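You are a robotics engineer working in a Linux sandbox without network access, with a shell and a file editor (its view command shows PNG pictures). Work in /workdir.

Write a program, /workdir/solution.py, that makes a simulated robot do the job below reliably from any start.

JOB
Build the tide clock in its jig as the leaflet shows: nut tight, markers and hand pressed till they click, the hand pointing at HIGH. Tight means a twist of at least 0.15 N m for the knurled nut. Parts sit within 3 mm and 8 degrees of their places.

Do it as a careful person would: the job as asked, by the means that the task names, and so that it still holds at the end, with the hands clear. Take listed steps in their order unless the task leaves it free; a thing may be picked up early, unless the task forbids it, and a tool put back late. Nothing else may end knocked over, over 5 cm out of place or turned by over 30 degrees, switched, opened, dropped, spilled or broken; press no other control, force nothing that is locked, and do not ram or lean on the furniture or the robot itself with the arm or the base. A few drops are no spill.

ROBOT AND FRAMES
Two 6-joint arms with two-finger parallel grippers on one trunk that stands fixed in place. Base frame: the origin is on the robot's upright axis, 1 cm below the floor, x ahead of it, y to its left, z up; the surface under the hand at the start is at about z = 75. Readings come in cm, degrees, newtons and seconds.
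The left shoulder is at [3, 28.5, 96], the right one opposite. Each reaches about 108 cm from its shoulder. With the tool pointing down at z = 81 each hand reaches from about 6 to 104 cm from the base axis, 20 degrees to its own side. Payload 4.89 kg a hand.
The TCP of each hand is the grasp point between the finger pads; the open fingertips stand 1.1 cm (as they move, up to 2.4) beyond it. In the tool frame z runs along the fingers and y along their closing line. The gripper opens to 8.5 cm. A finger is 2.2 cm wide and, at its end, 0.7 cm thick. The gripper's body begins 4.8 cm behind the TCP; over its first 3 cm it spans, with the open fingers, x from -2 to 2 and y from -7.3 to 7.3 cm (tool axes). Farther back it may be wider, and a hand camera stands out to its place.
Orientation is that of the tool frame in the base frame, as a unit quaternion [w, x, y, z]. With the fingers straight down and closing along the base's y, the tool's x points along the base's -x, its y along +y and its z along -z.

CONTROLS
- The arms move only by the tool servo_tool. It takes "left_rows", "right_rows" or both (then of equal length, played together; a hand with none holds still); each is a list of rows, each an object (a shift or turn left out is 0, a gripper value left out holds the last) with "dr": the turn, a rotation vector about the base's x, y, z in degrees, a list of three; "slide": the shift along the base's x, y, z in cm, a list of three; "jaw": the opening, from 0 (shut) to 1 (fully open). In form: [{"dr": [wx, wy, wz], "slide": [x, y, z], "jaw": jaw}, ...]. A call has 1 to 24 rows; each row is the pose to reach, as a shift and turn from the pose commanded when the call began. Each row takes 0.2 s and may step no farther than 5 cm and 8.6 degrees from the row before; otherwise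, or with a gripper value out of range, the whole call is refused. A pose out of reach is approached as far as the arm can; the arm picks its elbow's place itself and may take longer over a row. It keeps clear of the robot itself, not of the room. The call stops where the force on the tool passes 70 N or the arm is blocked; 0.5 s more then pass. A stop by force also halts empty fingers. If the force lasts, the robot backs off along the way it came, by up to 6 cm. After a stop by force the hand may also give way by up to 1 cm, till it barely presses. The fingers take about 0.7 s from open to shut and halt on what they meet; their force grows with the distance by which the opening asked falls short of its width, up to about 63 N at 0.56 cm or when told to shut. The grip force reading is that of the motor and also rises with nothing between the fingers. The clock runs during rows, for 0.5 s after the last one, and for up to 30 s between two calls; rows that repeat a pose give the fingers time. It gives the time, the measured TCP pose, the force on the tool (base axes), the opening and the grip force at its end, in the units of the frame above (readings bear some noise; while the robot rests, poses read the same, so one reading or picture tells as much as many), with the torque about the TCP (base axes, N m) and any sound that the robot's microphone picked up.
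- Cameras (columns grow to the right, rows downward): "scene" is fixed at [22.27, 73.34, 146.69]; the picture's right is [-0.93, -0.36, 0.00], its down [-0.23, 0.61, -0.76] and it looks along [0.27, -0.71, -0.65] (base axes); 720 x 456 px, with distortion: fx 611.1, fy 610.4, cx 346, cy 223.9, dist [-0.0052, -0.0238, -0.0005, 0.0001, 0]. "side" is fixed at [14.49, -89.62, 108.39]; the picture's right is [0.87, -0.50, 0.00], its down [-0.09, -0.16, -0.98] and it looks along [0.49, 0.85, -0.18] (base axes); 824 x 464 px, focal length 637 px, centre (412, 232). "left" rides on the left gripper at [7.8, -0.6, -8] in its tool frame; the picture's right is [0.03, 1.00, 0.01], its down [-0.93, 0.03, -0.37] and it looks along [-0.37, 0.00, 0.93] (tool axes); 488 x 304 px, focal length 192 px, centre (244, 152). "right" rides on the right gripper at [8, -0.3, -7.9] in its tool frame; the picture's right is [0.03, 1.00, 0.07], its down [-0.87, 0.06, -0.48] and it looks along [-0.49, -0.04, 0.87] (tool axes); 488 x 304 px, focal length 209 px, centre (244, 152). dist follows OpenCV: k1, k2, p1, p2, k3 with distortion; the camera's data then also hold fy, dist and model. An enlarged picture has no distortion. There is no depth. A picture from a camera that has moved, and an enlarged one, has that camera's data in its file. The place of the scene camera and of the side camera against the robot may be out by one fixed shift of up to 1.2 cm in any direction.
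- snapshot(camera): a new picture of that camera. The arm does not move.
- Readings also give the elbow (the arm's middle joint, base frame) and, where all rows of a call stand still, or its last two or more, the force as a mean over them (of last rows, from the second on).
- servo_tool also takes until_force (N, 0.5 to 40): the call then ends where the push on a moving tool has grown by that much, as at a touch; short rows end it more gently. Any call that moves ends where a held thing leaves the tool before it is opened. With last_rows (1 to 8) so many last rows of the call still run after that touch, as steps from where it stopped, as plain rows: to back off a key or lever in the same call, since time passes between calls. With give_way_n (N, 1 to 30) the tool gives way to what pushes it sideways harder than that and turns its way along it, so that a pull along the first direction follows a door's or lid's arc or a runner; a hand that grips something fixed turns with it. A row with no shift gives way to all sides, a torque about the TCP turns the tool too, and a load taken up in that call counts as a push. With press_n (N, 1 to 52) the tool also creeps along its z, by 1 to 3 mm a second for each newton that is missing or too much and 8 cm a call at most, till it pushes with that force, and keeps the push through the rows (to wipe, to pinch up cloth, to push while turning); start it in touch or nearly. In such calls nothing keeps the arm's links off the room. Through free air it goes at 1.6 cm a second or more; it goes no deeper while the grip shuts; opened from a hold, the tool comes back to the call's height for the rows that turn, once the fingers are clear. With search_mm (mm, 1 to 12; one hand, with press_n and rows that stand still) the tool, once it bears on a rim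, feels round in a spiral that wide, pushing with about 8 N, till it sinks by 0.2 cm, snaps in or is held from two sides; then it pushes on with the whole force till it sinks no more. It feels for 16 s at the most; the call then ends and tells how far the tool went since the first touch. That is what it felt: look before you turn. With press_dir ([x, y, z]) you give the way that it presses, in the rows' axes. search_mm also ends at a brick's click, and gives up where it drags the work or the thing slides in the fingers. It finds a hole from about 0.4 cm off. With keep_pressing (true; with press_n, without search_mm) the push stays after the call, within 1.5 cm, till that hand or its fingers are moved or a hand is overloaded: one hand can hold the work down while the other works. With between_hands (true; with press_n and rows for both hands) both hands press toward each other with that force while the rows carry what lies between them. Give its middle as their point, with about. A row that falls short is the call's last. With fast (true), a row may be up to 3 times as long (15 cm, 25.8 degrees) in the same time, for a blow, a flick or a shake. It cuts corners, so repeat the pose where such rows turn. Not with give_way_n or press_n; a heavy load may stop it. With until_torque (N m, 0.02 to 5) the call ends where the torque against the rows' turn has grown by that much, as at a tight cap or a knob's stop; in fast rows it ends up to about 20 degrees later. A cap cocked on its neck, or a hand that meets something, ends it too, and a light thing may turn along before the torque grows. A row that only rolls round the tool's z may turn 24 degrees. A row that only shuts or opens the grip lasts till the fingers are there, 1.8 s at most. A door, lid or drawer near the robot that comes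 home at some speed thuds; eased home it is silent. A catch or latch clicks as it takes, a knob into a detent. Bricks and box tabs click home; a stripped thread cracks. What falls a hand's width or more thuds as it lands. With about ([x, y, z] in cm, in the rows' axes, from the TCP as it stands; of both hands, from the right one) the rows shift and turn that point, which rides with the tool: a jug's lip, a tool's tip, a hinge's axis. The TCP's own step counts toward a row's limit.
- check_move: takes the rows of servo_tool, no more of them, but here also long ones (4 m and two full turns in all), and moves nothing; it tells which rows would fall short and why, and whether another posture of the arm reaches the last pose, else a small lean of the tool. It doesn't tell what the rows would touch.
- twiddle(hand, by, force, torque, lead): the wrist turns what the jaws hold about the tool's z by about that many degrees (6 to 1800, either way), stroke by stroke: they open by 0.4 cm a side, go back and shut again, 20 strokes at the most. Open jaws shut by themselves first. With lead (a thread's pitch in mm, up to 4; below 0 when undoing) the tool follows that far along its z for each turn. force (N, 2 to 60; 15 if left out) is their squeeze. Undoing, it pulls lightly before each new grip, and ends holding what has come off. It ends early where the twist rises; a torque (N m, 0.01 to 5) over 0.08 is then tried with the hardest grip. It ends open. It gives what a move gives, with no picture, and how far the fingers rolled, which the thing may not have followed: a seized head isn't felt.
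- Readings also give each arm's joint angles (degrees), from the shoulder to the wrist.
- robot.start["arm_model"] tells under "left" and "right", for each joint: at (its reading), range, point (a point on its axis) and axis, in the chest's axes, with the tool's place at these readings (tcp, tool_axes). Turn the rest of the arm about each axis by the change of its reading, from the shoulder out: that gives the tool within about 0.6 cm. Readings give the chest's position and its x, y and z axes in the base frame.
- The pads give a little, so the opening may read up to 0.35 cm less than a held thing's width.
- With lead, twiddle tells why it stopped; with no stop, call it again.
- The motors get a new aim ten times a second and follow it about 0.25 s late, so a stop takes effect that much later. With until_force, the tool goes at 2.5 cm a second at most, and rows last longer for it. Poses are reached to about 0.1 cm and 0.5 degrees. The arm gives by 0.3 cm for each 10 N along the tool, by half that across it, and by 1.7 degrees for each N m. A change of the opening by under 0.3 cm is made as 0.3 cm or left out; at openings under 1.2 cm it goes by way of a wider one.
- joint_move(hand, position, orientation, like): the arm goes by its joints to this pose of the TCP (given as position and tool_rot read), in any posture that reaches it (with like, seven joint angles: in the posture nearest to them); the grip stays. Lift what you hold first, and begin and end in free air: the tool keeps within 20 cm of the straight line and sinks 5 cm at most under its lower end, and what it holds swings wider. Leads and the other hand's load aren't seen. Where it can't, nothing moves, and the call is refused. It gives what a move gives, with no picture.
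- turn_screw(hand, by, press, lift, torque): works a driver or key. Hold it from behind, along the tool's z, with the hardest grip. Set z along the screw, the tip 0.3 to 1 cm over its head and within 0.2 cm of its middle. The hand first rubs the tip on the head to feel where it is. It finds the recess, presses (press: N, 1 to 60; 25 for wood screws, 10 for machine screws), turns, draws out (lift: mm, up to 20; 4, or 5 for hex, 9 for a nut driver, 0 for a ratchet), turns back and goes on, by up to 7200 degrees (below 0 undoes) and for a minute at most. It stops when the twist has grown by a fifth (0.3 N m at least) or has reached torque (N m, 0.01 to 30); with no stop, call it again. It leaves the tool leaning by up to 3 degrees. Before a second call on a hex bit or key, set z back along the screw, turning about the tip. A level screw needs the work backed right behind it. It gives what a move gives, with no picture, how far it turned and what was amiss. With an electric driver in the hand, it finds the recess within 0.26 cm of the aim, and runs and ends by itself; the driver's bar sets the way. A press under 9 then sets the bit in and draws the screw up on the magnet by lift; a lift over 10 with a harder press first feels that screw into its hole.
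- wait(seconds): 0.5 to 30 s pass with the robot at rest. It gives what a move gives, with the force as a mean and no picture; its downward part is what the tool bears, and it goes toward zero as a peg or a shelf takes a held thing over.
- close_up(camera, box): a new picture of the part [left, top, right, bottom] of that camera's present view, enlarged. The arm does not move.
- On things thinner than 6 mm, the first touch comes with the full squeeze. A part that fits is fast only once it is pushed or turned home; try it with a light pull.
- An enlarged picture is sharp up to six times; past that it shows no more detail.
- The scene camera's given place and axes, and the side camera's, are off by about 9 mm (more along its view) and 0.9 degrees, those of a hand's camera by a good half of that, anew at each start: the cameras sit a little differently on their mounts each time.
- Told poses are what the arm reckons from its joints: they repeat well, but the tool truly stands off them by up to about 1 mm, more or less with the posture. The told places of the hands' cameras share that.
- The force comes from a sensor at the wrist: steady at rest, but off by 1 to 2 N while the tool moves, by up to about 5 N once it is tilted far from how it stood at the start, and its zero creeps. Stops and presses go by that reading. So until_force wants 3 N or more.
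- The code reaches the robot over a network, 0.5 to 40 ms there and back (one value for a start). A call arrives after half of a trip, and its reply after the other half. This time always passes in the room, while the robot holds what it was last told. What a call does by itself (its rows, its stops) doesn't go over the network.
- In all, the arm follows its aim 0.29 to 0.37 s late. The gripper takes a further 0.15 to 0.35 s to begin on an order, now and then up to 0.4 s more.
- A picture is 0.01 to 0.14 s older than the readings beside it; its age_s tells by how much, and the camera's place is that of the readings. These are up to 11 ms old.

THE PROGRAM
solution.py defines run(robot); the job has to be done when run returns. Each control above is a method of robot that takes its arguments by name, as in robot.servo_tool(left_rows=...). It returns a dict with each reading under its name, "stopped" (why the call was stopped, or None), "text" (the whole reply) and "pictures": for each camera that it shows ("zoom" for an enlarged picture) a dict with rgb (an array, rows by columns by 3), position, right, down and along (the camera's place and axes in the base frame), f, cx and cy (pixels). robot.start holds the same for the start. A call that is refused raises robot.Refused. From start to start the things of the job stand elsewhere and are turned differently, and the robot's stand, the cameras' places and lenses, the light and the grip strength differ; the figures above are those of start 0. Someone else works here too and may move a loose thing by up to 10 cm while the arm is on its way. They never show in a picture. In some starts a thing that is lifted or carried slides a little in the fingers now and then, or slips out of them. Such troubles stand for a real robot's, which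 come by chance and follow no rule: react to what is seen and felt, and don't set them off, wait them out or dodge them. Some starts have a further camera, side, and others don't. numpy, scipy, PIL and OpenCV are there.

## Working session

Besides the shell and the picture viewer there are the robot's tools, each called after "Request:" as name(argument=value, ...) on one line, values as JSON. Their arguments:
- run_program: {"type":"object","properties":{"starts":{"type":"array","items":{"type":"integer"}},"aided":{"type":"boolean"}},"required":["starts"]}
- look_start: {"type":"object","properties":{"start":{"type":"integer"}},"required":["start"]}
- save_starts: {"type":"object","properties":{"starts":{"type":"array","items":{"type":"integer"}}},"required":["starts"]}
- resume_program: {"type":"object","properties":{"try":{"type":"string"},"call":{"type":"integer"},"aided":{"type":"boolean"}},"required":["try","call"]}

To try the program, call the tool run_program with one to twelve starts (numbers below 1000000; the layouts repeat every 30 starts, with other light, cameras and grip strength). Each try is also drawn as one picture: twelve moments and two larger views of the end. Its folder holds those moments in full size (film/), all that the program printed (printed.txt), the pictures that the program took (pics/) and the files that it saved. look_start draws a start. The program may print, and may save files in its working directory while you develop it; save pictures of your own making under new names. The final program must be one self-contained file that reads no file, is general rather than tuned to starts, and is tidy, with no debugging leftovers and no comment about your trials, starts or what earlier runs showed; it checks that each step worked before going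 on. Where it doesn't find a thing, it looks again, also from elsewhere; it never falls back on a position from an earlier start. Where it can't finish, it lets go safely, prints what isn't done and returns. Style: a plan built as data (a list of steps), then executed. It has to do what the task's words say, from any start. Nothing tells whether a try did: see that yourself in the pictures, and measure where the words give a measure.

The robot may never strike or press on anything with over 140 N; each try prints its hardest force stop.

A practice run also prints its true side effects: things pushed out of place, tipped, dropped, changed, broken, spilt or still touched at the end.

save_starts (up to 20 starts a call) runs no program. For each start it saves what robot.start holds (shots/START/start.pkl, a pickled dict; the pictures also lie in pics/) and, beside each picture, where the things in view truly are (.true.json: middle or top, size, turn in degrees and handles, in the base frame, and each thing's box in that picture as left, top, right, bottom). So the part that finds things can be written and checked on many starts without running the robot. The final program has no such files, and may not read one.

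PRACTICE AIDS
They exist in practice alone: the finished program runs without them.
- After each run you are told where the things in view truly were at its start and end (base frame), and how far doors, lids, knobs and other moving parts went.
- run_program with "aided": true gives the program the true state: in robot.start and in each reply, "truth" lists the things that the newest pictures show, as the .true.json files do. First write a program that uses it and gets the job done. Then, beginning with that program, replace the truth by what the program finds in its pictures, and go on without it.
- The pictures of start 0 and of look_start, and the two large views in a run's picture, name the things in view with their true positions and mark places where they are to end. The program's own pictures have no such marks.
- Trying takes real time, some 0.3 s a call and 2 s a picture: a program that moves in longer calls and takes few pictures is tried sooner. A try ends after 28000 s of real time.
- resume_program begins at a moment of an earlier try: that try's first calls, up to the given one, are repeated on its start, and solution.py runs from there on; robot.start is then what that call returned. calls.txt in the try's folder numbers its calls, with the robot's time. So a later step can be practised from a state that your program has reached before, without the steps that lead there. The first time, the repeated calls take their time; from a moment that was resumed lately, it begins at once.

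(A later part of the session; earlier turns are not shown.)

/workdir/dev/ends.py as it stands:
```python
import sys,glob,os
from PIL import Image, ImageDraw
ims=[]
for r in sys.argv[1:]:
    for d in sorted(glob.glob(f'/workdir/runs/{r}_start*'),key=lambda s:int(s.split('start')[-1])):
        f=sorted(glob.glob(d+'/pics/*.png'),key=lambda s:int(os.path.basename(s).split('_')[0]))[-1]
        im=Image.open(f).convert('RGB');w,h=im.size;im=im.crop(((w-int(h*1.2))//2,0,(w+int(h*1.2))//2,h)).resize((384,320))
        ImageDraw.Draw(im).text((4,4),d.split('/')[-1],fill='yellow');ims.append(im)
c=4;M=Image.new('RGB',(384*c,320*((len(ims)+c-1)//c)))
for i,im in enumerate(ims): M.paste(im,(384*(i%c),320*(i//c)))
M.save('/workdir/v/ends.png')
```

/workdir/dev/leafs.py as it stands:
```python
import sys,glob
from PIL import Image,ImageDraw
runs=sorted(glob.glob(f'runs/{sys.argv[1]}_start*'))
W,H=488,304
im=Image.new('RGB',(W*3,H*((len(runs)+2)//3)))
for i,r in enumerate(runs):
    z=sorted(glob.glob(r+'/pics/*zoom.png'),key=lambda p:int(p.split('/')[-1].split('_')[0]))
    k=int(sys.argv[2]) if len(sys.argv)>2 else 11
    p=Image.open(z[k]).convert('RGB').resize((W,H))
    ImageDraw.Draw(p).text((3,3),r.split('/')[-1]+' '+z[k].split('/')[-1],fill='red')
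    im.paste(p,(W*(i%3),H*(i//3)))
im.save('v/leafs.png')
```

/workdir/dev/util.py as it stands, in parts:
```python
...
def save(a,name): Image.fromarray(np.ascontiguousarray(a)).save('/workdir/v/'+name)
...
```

View /workdir/v/ends.png

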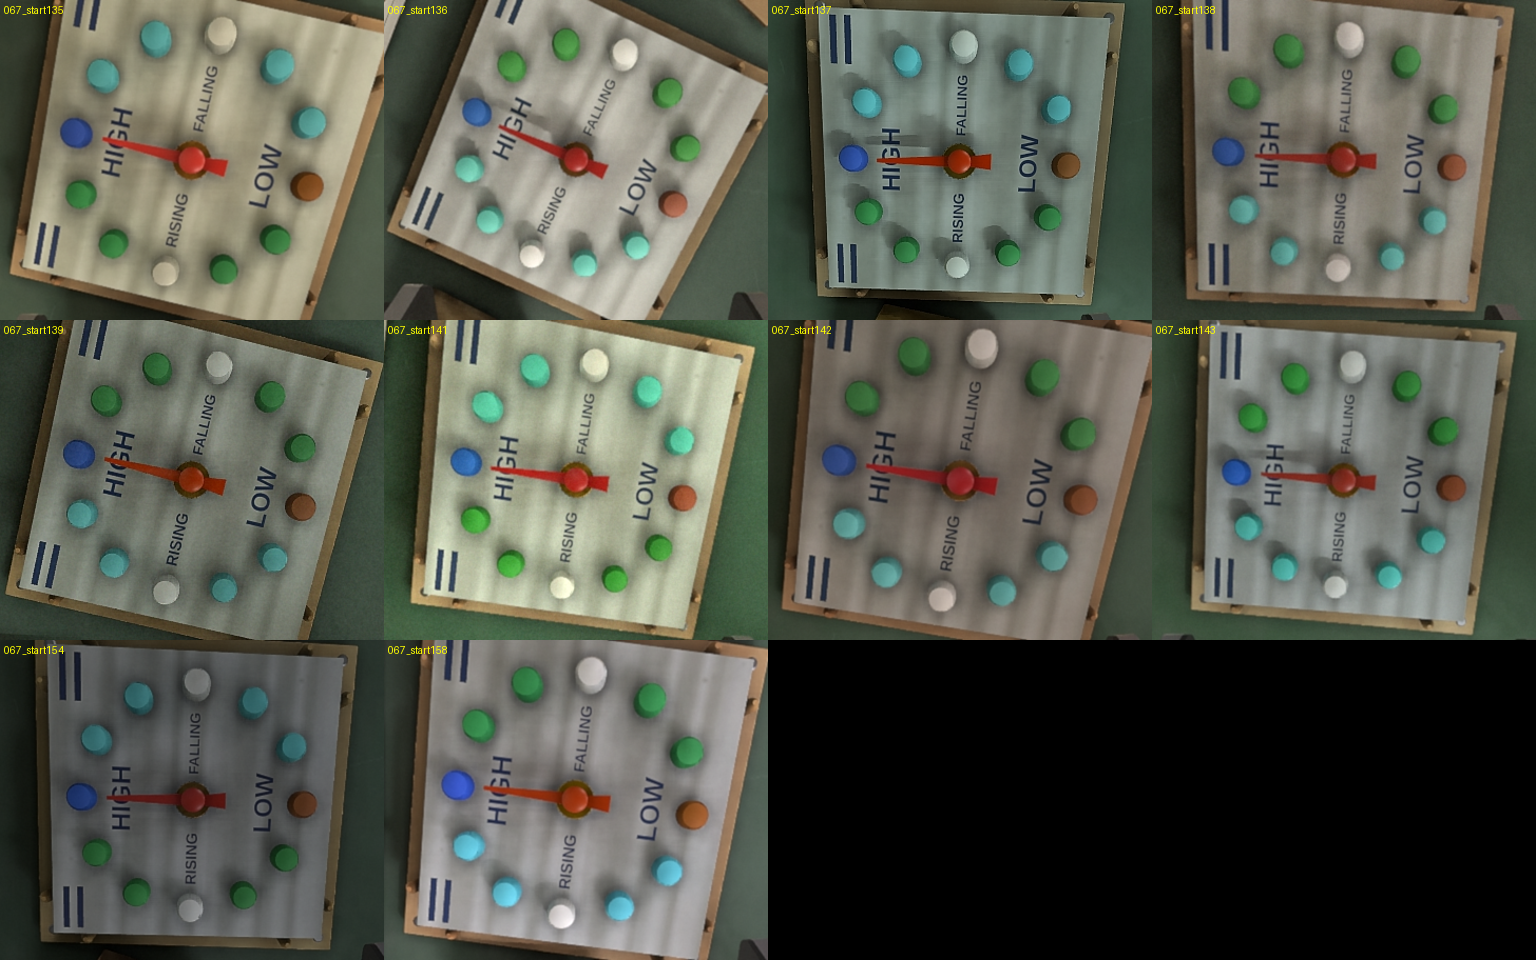

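View /workdir/v/leafs.png

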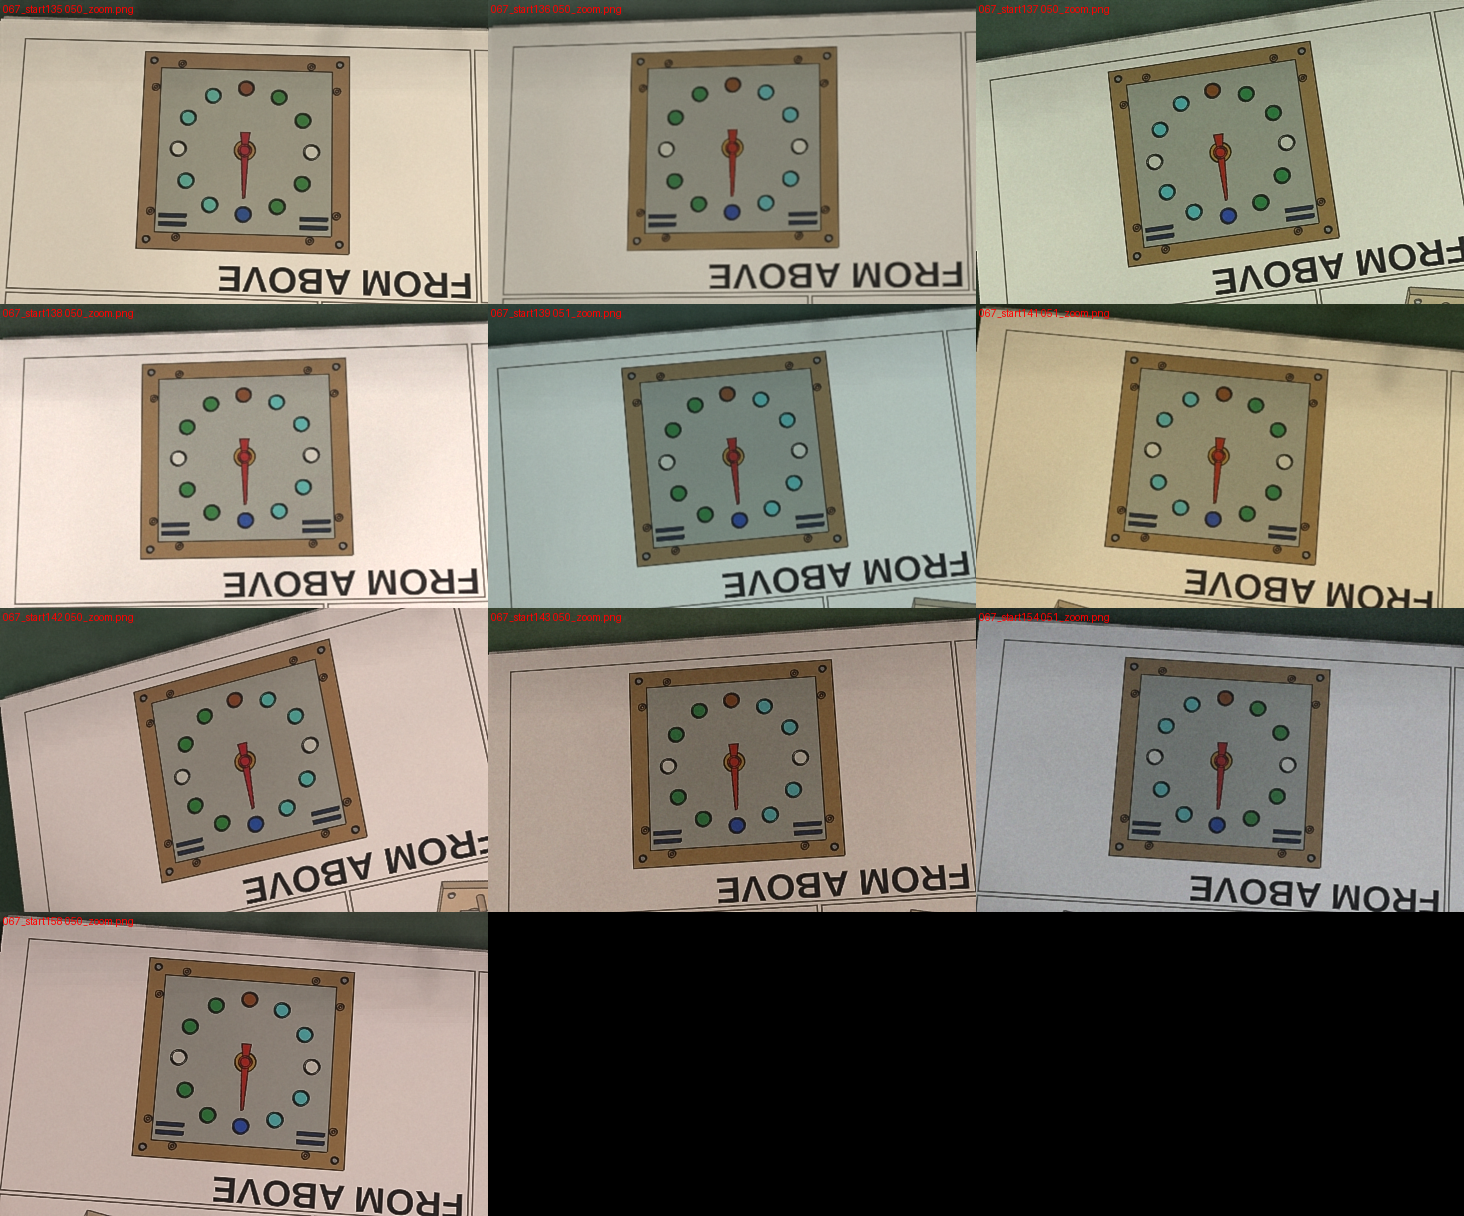

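Request:
run_program(starts=[180,181,182,183,155,156,157,159,160,161])

```text
start 180: the program ran to its end; ended at 1006 s after 625 calls; force stops 0; side effects: none; picture: runs/068_start180/film.png
truly, at the start (base frame, cm): clock movement middle [39.4, 19.2, 77.3], turned 13.0 degrees; tide dial middle [58.3, 31.4, 79.7], turned -14.0 degrees; dial washer middle [55.5, -9.3, 76.4], turned -175.0 degrees; sea glass marker middle [58.5, -22.4, 76.7], turned -84.0 degrees; sea glass marker middle [51.9, -21.8, 76.2], turned 117.0 degrees; sea glass marker middle [64.5, -29.4, 75.8], turned -3.0 degrees; sea glass marker middle [64.3, -14.8, 76.7], turned -51.0 degrees; sea glass marker middle [68.7, -15.6, 76.7], turned -166.0 degrees; sea glass marker middle [69.2, -4.0, 75.8], turned 72.0 degrees; sea glass marker middle [56.2, -15.4, 76.2], turned 2.0 degrees; sea glass marker middle [67.2, -24.0, 76.7], turned -150.0 degrees; sea glass marker middle [69.4, -11.4, 76.7], turned 20.0 degrees; sea glass marker middle [68.0, -19.8, 76.7], turned -25.0 degrees; sea glass marker middle [60.7, -9.9, 76.7], turned -138.0 degrees; sea glass marker middle [63.6, -19.0, 76.7], turned 121.0 degrees; knurled nut middle [41.9, -2.0, 75.4], turned 170.0 degrees
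truly, at the end (base frame, cm): clock movement middle [60.9, 8.2, 78.5], turned -88.0 degrees; tide dial middle [59.7, 8.1, 78.3], turned -88.0 degrees; dial washer middle [59.7, 8.1, 78.9], turned -163.0 degrees; sea glass marker middle [66.4, 8.3, 79.0], turned -52.0 degrees; sea glass marker middle [54.1, 4.6, 79.0], turned -82.0 degrees; sea glass marker middle [63.3, 2.5, 79.0], turned -163.0 degrees; sea glass marker middle [60.0, 1.5, 79.0], turned -49.0 degrees; sea glass marker middle [65.6, 5.0, 79.0], turned -133.0 degrees; sea glass marker middle [56.6, 2.2, 79.0], turned 107.0 degrees; sea glass marker middle [53.1, 7.9, 79.0], turned 123.0 degrees; sea glass marker middle [62.9, 14.0, 79.0], turned -149.0 degrees; sea glass marker middle [65.4, 11.6, 79.0], turned -53.0 degrees; sea glass marker middle [59.5, 14.8, 79.0], turned -37.0 degrees; sea glass marker middle [53.9, 11.3, 79.0], turned -92.0 degrees; sea glass marker middle [56.2, 13.8, 79.0], turned 137.0 degrees; knurled nut middle [59.7, 8.1, 79.5], turned 69.0 degrees
press the aqua marker in at 7 o'clock: the aqua marker is no longer where it was
press the aqua marker in at 8 o'clock: the aqua marker is no longer where it was
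press the aqua marker in at 10 o'clock: the aqua marker is no longer where it was
The tide clock is built.

start 181: the program ran to its end; ended at 1069 s after 680 calls; force stops 0; side effects: none; picture: runs/068_start181/film.png
truly, at the start (base frame, cm): clock movement middle [43.2, 17.7, 77.5], turned 84.0 degrees; tide dial middle [64.6, 22.9, 79.9], turned 15.0 degrees; dial washer middle [47.6, -17.5, 76.5], turned -27.0 degrees; sea glass marker middle [58.2, -18.5, 76.8], turned 119.0 degrees; sea glass marker middle [53.3, -17.8, 76.8], turned -180.0 degrees; sea glass marker middle [73.5, -36.8, 75.8], turned 80.0 degrees; sea glass marker middle [56.9, -40.6, 75.8], turned -168.0 degrees; sea glass marker middle [71.0, -25.7, 75.8], turned -71.0 degrees; sea glass marker middle [56.9, -27.8, 76.8], turned 133.0 degrees; sea glass marker middle [62.5, -23.8, 76.8], turned 156.0 degrees; sea glass marker middle [57.6, -23.1, 76.8], turned 77.0 degrees; sea glass marker middle [73.3, -9.3, 75.8], turned -31.0 degrees; sea glass marker middle [52.7, -22.5, 76.8], turned -9.0 degrees; sea glass marker middle [52.0, -27.1, 76.8], turned -129.0 degrees; sea glass marker middle [83.3, -30.5, 75.8], turned 43.0 degrees; knurled nut middle [47.3, -21.2, 75.8], turned -8.0 degrees
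truly, at the end (base frame, cm): clock movement middle [61.8, -2.6, 78.8], turned -92.0 degrees; tide dial middle [60.5, -2.6, 78.5], turned -92.0 degrees; dial washer middle [60.5, -2.6, 79.3], turned 49.0 degrees; sea glass marker middle [67.9, -2.9, 79.4], turned 118.0 degrees; sea glass marker middle [66.8, -6.5, 79.4], turned -151.0 degrees; sea glass marker middle [56.6, -8.9, 79.4], turned 147.0 degrees; sea glass marker middle [60.8, 4.8, 79.4], turned -159.0 degrees; sea glass marker middle [54.0, -6.1, 79.4], turned -153.0 degrees; sea glass marker middle [64.0, -9.1, 79.4], turned 132.0 degrees; sea glass marker middle [53.2, -2.3, 79.4], turned -175.0 degrees; sea glass marker middle [57.1, 3.9, 79.4], turned 104.0 degrees; sea glass marker middle [67.1, 0.9, 79.4], turned 88.0 degrees; sea glass marker middle [60.3, -10.0, 79.4], turned -26.0 degrees; sea glass marker middle [54.3, 1.3, 79.4], turned -86.0 degrees; sea glass marker middle [64.5, 3.7, 79.4], turned 2.0 degrees; knurled nut middle [60.6, -2.6, 79.9], turned 14.0 degrees
The tide clock is built.

start 182: the program ran to its end; ended at 1055 s after 648 calls; force stops 0; side effects: none; picture: runs/068_start182/film.png
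truly, at the start (base frame, cm): clock movement middle [28.0, 33.6, 76.1], turned 88.0 degrees; tide dial middle [48.5, 38.8, 78.5], turned -50.0 degrees; dial washer middle [43.1, -3.9, 75.1], turned 165.0 degrees; sea glass marker middle [57.9, -13.9, 75.4], turned -25.0 degrees; sea glass marker middle [44.7, -0.4, 74.4], turned 16.0 degrees; sea glass marker middle [69.0, -14.4, 74.4], turned -94.0 degrees; sea glass marker middle [53.0, -13.6, 75.4], turned -102.0 degrees; sea glass marker middle [47.8, -17.8, 75.4], turned -155.0 degrees; sea glass marker middle [63.0, 4.3, 74.4], turned 38.0 degrees; sea glass marker middle [48.5, -8.5, 75.4], turned -18.0 degrees; sea glass marker middle [48.1, -13.2, 75.4], turned -90.0 degrees; sea glass marker middle [53.7, -4.2, 75.4], turned 128.0 degrees; sea glass marker middle [64.2, -5.9, 74.4], turned -6.0 degrees; sea glass marker middle [53.3, -8.9, 75.4], turned 49.0 degrees; sea glass marker middle [63.1, -23.7, 74.4], turned 12.0 degrees; knurled nut middle [32.2, -0.6, 74.0], turned 74.0 degrees
truly, at the end (base frame, cm): tide dial middle [48.5, 13.1, 77.1], turned -85.0 degrees; dial washer middle [48.6, 13.1, 77.9], turned 167.0 degrees; sea glass marker middle [55.8, 13.8, 78.0], turned -6.0 degrees; sea glass marker middle [52.7, 7.1, 78.0], turned -88.0 degrees; sea glass marker middle [42.5, 8.9, 78.0], turned 5.0 degrees; sea glass marker middle [49.2, 5.8, 78.0], turned -98.0 degrees; sea glass marker middle [55.2, 10.0, 78.0], turned -135.0 degrees; sea glass marker middle [45.4, 6.5, 78.0], turned -100.0 degrees; sea glass marker middle [41.2, 12.5, 78.0], turned 2.0 degrees; sea glass marker middle [41.9, 16.2, 78.0], turned -55.0 degrees; sea glass marker middle [51.6, 19.8, 78.0], turned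 119.0 degrees; sea glass marker middle [47.9, 20.4, 78.0], turned 126.0 degrees; sea glass marker middle [44.3, 19.1, 78.0], turned 55.0 degrees; sea glass marker middle [54.5, 17.3, 78.0], turned -67.0 degrees; knurled nut middle [48.6, 13.1, 78.4], turned -169.0 degrees; clock hand middle [50.3, 13.3, 79.7], turned -83.0 degrees
The tide clock is built.

start 183: the program ran to its end; ended at 1178 s after 771 calls; force stops 0; side effects: none; picture: runs/068_start183/film.png
truly, at the start (base frame, cm): clock movement middle [44.6, 18.4, 75.7], turned -132.0 degrees; tide dial middle [57.8, 30.4, 78.0], turned -91.0 degrees; dial washer middle [56.3, -13.9, 74.7], turned -165.0 degrees; sea glass marker middle [72.0, -16.7, 75.0], turned -28.0 degrees; sea glass marker middle [62.4, -17.5, 75.0], turned -153.0 degrees; sea glass marker middle [77.8, -27.5, 74.0], turned -18.0 degrees; sea glass marker middle [51.4, -22.6, 74.0], turned -91.0 degrees; sea glass marker middle [67.2, -17.1, 75.0], turned 144.0 degrees; sea glass marker middle [76.7, -9.8, 74.0], turned -144.0 degrees; sea glass marker middle [67.6, -21.7, 75.0], turned 63.0 degrees; sea glass marker middle [81.4, -23.2, 74.0], turned -74.0 degrees; sea glass marker middle [66.8, -12.5, 75.0], turned 110.0 degrees; sea glass marker middle [62.8, -22.1, 75.0], turned 100.0 degrees; sea glass marker middle [62.0, -13.0, 75.0], turned 37.0 degrees; sea glass marker middle [71.0, -32.9, 74.0], turned 9.0 degrees; knurled nut middle [44.2, -15.1, 73.6], turned 157.0 degrees
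truly, at the end (base frame, cm): clock movement middle [64.3, 3.5, 77.0], turned -85.0 degrees; tide dial middle [63.0, 3.4, 76.7], turned -84.0 degrees; dial washer middle [63.0, 3.4, 77.4], turned -158.0 degrees; sea glass marker middle [70.2, 4.1, 77.5], turned -23.0 degrees; sea glass marker middle [69.6, 0.4, 77.5], turned -146.0 degrees; sea glass marker middle [60.1, -3.2, 77.5], turned 171.0 degrees; sea glass marker middle [62.3, 10.5, 77.5], turned -159.0 degrees; sea glass marker middle [67.3, -2.5, 77.5], turned 121.0 degrees; sea glass marker middle [57.2, -0.9, 77.5], turned 126.0 degrees; sea glass marker middle [55.9, 2.6, 77.5], turned 54.0 degrees; sea glass marker middle [68.9, 7.6, 77.5], turned -107.0 degrees; sea glass marker middle [58.8, 9.2, 77.5], turned 141.0 degrees; sea glass marker middle [63.8, -3.8, 77.5], turned 76.0 degrees; sea glass marker middle [56.5, 6.3, 77.5], turned 71.0 degrees; sea glass marker middle [66.0, 9.9, 77.5], turned -24.0 degrees; knurled nut middle [63.1, 3.4, 78.0], turned 151.0 degrees
press the aqua marker in at 4 o'clock: the aqua marker is no longer where it was
press the aqua marker in at 5 o'clock: the aqua marker slipped out of the fingers
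The tide clock is built.

start 155: the program ran to its end; ended at 1122 s after 678 calls; force stops 0; side effects: none; picture: runs/068_start155/film.png
truly, at the start (base frame, cm): clock movement middle [35.0, 15.0, 77.3], turned -20.0 degrees; tide dial middle [49.6, 14.8, 79.7], turned -86.0 degrees; dial washer middle [37.9, -24.5, 76.3], turned 165.0 degrees; sea glass marker middle [42.0, -38.3, 76.6], turned 35.0 degrees; sea glass marker middle [47.3, -34.3, 76.6], turned 70.0 degrees; sea glass marker middle [60.8, -38.3, 75.6], turned 116.0 degrees; sea glass marker middle [43.5, -24.7, 76.6], turned -21.0 degrees; sea glass marker middle [47.8, -29.7, 76.6], turned -124.0 degrees; sea glass marker middle [59.6, -16.3, 75.6], turned -32.0 degrees; sea glass marker middle [43.0, -29.2, 76.6], turned 174.0 degrees; sea glass marker middle [61.2, -34.0, 75.6], turned -54.0 degrees; sea glass marker middle [46.1, -20.6, 75.6], turned -72.0 degrees; sea glass marker middle [52.5, -30.3, 76.6], turned 154.0 degrees; sea glass marker middle [42.5, -33.8, 76.6], turned -8.0 degrees; sea glass marker middle [51.1, -46.1, 75.6], turned -172.0 degrees; knurled nut middle [30.5, -21.5, 75.2], turned -12.0 degrees
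truly, at the end (base frame, cm): clock movement middle [48.1, -8.0, 78.5], turned -93.0 degrees; tide dial middle [46.8, -7.9, 78.3], turned -93.0 degrees; dial washer middle [46.9, -7.9, 79.0], turned -169.0 degrees; sea glass marker middle [54.0, -8.3, 79.1], turned 107.0 degrees; sea glass marker middle [52.9, -11.8, 79.1], turned 157.0 degrees; sea glass marker middle [40.5, -11.2, 79.1], turned -46.0 degrees; sea glass marker middle [46.5, -15.1, 79.1], turned -38.0 degrees; sea glass marker middle [50.1, -14.3, 79.1], turned -96.0 degrees; sea glass marker middle [43.0, -14.0, 79.1], turned 177.0 degrees; sea glass marker middle [39.7, -7.6, 79.1], turned 171.0 degrees; sea glass marker middle [50.7, -1.9, 79.1], turned -43.0 degrees; sea glass marker middle [43.6, -1.6, 79.1], turned -159.0 degrees; sea glass marker middle [47.2, -0.8, 79.1], turned -178.0 degrees; sea glass marker middle [40.8, -4.1, 79.1], turned 50.0 degrees; sea glass marker middle [53.2, -4.7, 79.1], turned 148.0 degrees; knurled nut middle [46.9, -7.9, 79.6], turned -137.0 degrees
The tide clock is built.

start 156: the program ran to its end; ended at 1082 s after 637 calls; force stops 0; side effects: none; picture: runs/068_start156/film.png
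truly, at the start (base frame, cm): clock movement middle [35.3, 21.2, 77.5], turned -67.0 degrees; tide dial middle [51.5, 19.8, 79.8], turned 88.0 degrees; dial washer middle [42.2, -24.6, 76.5], turned -161.0 degrees; sea glass marker middle [54.6, -31.3, 76.8], turned -123.0 degrees; sea glass marker middle [38.4, -5.0, 75.8], turned 171.0 degrees; sea glass marker middle [57.6, -45.1, 75.8], turned -5.0 degrees; sea glass marker middle [50.7, -36.9, 76.8], turned -68.0 degrees; sea glass marker middle [52.6, -22.0, 76.8], turned -164.0 degrees; sea glass marker middle [57.5, -21.0, 76.8], turned -82.0 degrees; sea glass marker middle [53.6, -26.6, 76.8], turned 178.0 degrees; sea glass marker middle [59.4, -30.2, 76.8], turned 177.0 degrees; sea glass marker middle [49.8, -32.3, 76.8], turned 48.0 degrees; sea glass marker middle [65.3, -24.7, 75.8], turned -30.0 degrees; sea glass marker middle [48.8, -27.6, 76.8], turned 78.0 degrees; sea glass marker middle [52.6, -42.5, 75.8], turned -102.0 degrees; knurled nut middle [32.5, -12.8, 75.4], turned -154.0 degrees
truly, at the end (base frame, cm): clock movement middle [52.8, -4.7, 78.8], turned -89.0 degrees; tide dial middle [51.5, -4.7, 78.5], turned -89.0 degrees; dial washer middle [51.5, -4.7, 79.3], turned -132.0 degrees; sea glass marker middle [58.9, -4.6, 79.4], turned -77.0 degrees; sea glass marker middle [45.1, -8.5, 79.4], turned -34.0 degrees; sea glass marker middle [47.8, -11.1, 79.4], turned 120.0 degrees; sea glass marker middle [51.6, -12.1, 79.4], turned -22.0 degrees; sea glass marker middle [57.9, -8.3, 79.4], turned -133.0 degrees; sea glass marker middle [55.2, -11.0, 79.4], turned -67.0 degrees; sea glass marker middle [44.1, -4.8, 79.4], turned -122.0 degrees; sea glass marker middle [55.1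, 1.8, 79.4], turned -167.0 degrees; sea glass marker middle [47.7, 1.7, 79.4], turned 79.0 degrees; sea glass marker middle [51.4, 2.7, 79.4], turned -164.0 degrees; sea glass marker middle [45.0, -1.1, 79.4], turned 154.0 degrees; sea glass marker middle [57.8, -0.9, 79.4], turned -89.0 degrees; knurled nut middle [51.5, -4.7, 79.9], turned 91.0 degrees
The tide clock is built.

start 157: the program ran to its end; ended at 1093 s after 713 calls; force stops 0; side effects: none; picture: runs/068_start157/film.png
truly, at the start (base frame, cm): clock movement middle [39.1, 25.0, 76.1], turned 143.0 degrees; tide dial middle [58.6, 32.5, 78.4], turned -82.0 degrees; dial washer middle [49.2, -8.7, 75.1], turned -8.0 degrees; sea glass marker middle [60.9, -16.2, 75.4], turned 132.0 degrees; sea glass marker middle [61.5, -20.9, 75.4], turned -4.0 degrees; sea glass marker middle [71.0, -26.5, 74.3], turned 137.0 degrees; sea glass marker middle [59.7, -6.9, 75.4], turned -10.0 degrees; sea glass marker middle [56.7, -21.5, 75.4], turned 138.0 degrees; sea glass marker middle [72.2, 5.5, 74.4], turned 47.0 degrees; sea glass marker middle [54.9, -7.6, 75.4], turned 70.0 degrees; sea glass marker middle [73.6, -12.2, 74.4], turned 176.0 degrees; sea glass marker middle [60.3, -11.6, 75.4], turned 79.0 degrees; sea glass marker middle [68.9, -11.6, 74.4], turned 64.0 degrees; sea glass marker middle [56.1, -16.8, 75.4], turned -51.0 degrees; sea glass marker middle [55.5, -12.2, 75.4], turned 1.0 degrees; knurled nut middle [48.0, -12.0, 74.4], turned 48.0 degrees
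truly, at the end (base frame, cm): clock movement middle [59.6, 10.6, 77.3], turned -86.0 degrees; tide dial middle [58.4, 10.5, 77.1], turned -86.0 degrees; dial washer middle [58.4, 10.5, 77.8], turned -5.0 degrees; sea glass marker middle [65.7, 11.1, 77.9], turned 121.0 degrees; sea glass marker middle [62.5, 4.5, 77.9], turned 16.0 degrees; sea glass marker middle [55.2, 3.9, 77.9], turned 110.0 degrees; sea glass marker middle [58.9, 3.2, 77.9], turned -20.0 degrees; sea glass marker middle [65.0, 7.3, 77.9], turned 143.0 degrees; sea glass marker middle [52.3, 6.4, 77.9], turned -56.0 degrees; sea glass marker middle [51.0, 10.0, 77.9], turned 59.0 degrees; sea glass marker middle [64.4, 14.7, 77.9], turned 112.0 degrees; sea glass marker middle [51.8, 13.7, 77.9], turned 113.0 degrees; sea glass marker middle [57.8, 17.8, 77.9], turned -161.0 degrees; sea glass marker middle [61.5, 17.1, 77.9], turned -46.0 degrees; sea glass marker middle [54.2, 16.6, 77.9], turned -10.0 degrees; knurled nut middle [58.3, 10.5, 78.4], turned -93.0 degrees
screw the nut tight: the nut slipped out of the fingers
The tide clock is built.

start 159: the program ran to its end; ended at 1065 s after 678 calls; force stops 0; side effects: none; picture: runs/068_start159/film.png
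truly, at the start (base frame, cm): clock movement middle [37.7, 16.9, 75.6], turned -130.0 degrees; tide dial middle [57.7, 18.2, 78.1], turned 21.0 degrees; dial washer middle [46.6, -14.4, 74.6], turned 174.0 degrees; sea glass marker middle [50.2, -20.2, 74.9], turned -10.0 degrees; sea glass marker middle [48.5, -24.4, 74.9], turned -135.0 degrees; sea glass marker middle [51.9, -39.5, 74.0], turned -71.0 degrees; sea glass marker middle [61.6, -34.9, 74.0], turned 101.0 degrees; sea glass marker middle [69.5, -30.4, 74.0], turned -96.0 degrees; sea glass marker middle [51.8, -16.1, 74.9], turned -72.0 degrees; sea glass marker middle [54.5, -21.9, 74.9], turned -131.0 degrees; sea glass marker middle [58.8, -23.6, 74.9], turned -174.0 degrees; sea glass marker middle [52.9, -26.1, 74.9], turned -60.0 degrees; sea glass marker middle [56.1, -17.8, 74.9], turned -127.0 degrees; sea glass marker middle [60.5, -19.5, 74.9], turned 82.0 degrees; sea glass marker middle [66.0, -38.1, 73.9], turned -108.0 degrees; knurled nut middle [44.1, -23.7, 74.0], turned -90.0 degrees
truly, at the end (base frame, cm): clock movement middle [55.8, 1.0, 76.8], turned -95.0 degrees; tide dial middle [54.6, 1.1, 76.5], turned -95.0 degrees; dial washer middle [54.6, 1.1, 77.3], turned -164.0 degrees; sea glass marker middle [61.6, 0.5, 77.3], turned -15.0 degrees; sea glass marker middle [60.4, -2.9, 77.3], turned -94.0 degrees; sea glass marker middle [50.6, -4.7, 77.3], turned -154.0 degrees; sea glass marker middle [55.2, 8.1, 77.3], turned -109.0 degrees; sea glass marker middle [48.3, -1.9, 77.3], turned -86.0 degrees; sea glass marker middle [57.6, -5.2, 77.3], turned -61.0 degrees; sea glass marker middle [47.6, 1.7, 77.3], turned -105.0 degrees; sea glass marker middle [51.6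, 7.4, 77.3], turned -164.0 degrees; sea glass marker middle [48.9, 5.1, 77.3], turned -20.0 degrees; sea glass marker middle [54.0, -5.9, 77.3], turned -116.0 degrees; sea glass marker middle [58.6, 6.8, 77.3], turned 63.0 degrees; sea glass marker middle [60.9, 4.1, 77.3], turned -66.0 degrees; knurled nut middle [54.6, 1.1, 77.8], turned -137.0 degrees
The tide clock is built.

start 160: the program ran to its end; ended at 1102 s after 697 calls; force stops 0; side effects: none; picture: runs/068_start160/film.png
truly, at the start (base frame, cm): clock movement middle [47.0, 24.9, 76.5], turned -167.0 degrees; tide dial middle [65.1, 28.1, 79.0], turned -172.0 degrees; dial washer middle [49.6, -12.0, 75.6], turned -150.0 degrees; sea glass marker middle [56.7, -19.4, 75.9], turned 69.0 degrees; sea glass marker middle [55.0, -10.6, 75.9], turned 70.0 degrees; sea glass marker middle [57.9, -34.4, 74.9], turned 35.0 degrees; sea glass marker middle [49.9, -31.0, 74.9], turned -39.0 degrees; sea glass marker middle [60.5, -14.1, 75.9], turned -114.0 degrees; sea glass marker middle [61.3, -18.5, 75.9], turned -148.0 degrees; sea glass marker middle [64.2, -8.8, 75.9], turned -93.0 degrees; sea glass marker middle [79.2, -21.3, 74.9], turned 110.0 degrees; sea glass marker middle [59.6, -9.7, 75.9], turned -22.0 degrees; sea glass marker middle [73.4, -20.7, 74.9], turned 71.0 degrees; sea glass marker middle [55.9, -15.0, 75.9], turned 168.0 degrees; sea glass marker middle [73.6, -25.2, 74.9], turned 158.0 degrees; knurled nut middle [52.4, -17.1, 74.9], turned -156.0 degrees
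truly, at the end (base frame, cm): clock movement middle [61.9, 7.9, 77.8], turned -92.0 degrees; tide dial middle [60.7, 8.0, 77.5], turned -93.0 degrees; dial washer middle [60.7, 8.0, 78.2], turned -118.0 degrees; sea glass marker middle [67.7, 7.6, 78.3], turned 127.0 degrees; sea glass marker middle [66.6, 4.2, 78.3], turned 67.0 degrees; sea glass marker middle [54.4, 4.8, 78.3], turned -58.0 degrees; sea glass marker middle [60.3, 0.9, 78.3], turned -153.0 degrees; sea glass marker middle [63.9, 1.7, 78.3], turned -145.0 degrees; sea glass marker middle [56.9, 2.1, 78.3], turned -150.0 degrees; sea glass marker middle [53.6, 8.3, 78.3], turned -65.0 degrees; sea glass marker middle [64.5, 13.9, 78.3], turned -100.0 degrees; sea glass marker middle [57.5, 14.3, 78.3], turned -10.0 degrees; sea glass marker middle [61.0, 15.0, 78.3], turned 76.0 degrees; sea glass marker middle [54.8, 11.8, 78.3], turned -149.0 degrees; sea glass marker middle [67.0, 11.2, 78.3], turned -32.0 degrees; knurled nut middle [60.7, 8.0, 78.8], turned -5.0 degrees
set the movement into the jig: the movement slipped out of the fingers
The tide clock is built.

start 161: the program ran to its end; ended at 1001 s after 614 calls; force stops 0; side effects: none; picture: runs/068_start161/film.png
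truly, at the start (base frame, cm): clock movement middle [37.2, 15.6, 77.5], turned 14.0 degrees; tide dial middle [47.4, 36.1, 80.0], turned -172.0 degrees; dial washer middle [45.6, -2.8, 76.5], turned 170.0 degrees; sea glass marker middle [55.6, -1.3, 76.8], turned -167.0 degrees; sea glass marker middle [60.8, -5.2, 76.8], turned 47.0 degrees; sea glass marker middle [67.4, -10.5, 75.9], turned 54.0 degrees; sea glass marker middle [52.5, -15.1, 76.8], turned 73.0 degrees; sea glass marker middle [61.3, -9.6, 76.8], turned -34.0 degrees; sea glass marker middle [56.1, -5.7, 76.8], turned 66.0 degrees; sea glass marker middle [52.0, -10.7, 76.8], turned -47.0 degrees; sea glass marker middle [56.6, -10.2, 76.8], turned -161.0 degrees; sea glass marker middle [67.8, 5.0, 75.9], turned -93.0 degrees; sea glass marker middle [51.5, -6.2, 76.8], turned -84.0 degrees; sea glass marker middle [45.1, 3.7, 75.8], turned -111.0 degrees; sea glass marker middle [74.5, -13.6, 75.9], turned 7.0 degrees; knurled nut middle [46.2, -8.5, 75.9], turned 105.0 degrees
truly, at the end (base frame, cm): clock movement middle [55.2, 17.3, 78.7], turned -85.0 degrees; tide dial middle [54.0, 17.2, 78.4], turned -84.0 degrees; dial washer middle [53.9, 17.2, 79.2], turned 174.0 degrees; sea glass marker middle [61.0, 17.9, 79.2], turned -177.0 degrees; sea glass marker middle [58.1, 11.6, 79.2], turned 38.0 degrees; sea glass marker middle [48.3, 13.1, 79.2], turned -26.0 degrees; sea glass marker middle [53.3, 24.2, 79.2], turned 109.0 degrees; sea glass marker middle [51.1, 10.8, 79.2], turned -25.0 degrees; sea glass marker middle [60.4, 14.4, 79.2], turned 87.0 degrees; sea glass marker middle [47.0, 16.5, 79.2], turned -41.0 degrees; sea glass marker middle [47.6, 20.1, 79.2], turned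 -124.0 degrees; sea glass marker middle [59.7, 21.3, 79.2], turned -84.0 degrees; sea glass marker middle [54.7, 10.3, 79.2], turned -94.0 degrees; sea glass marker middle [56.9, 23.6, 79.2], turned 7.0 degrees; sea glass marker middle [49.9, 22.9, 79.2], turned 126.0 degrees; knurled nut middle [54.0, 17.2, 79.7], turned 164.0 degrees
The tide clock is built.
```

```bash
cd /workdir && cmp solution.py dev/solution_067.py && echo same && python dev/ends.py 068 && python dev/leafs.py 068 && python - <<'EOF'
from PIL import Image
for n in ('ends','leafs'):
    im=Image.open(f'/workdir/v/{n}.png'); im.resize((im.width*3//4,im.height*3//4)).save(f'/workdir/v/{n}_s.png')
EOF
```

```text
same
```

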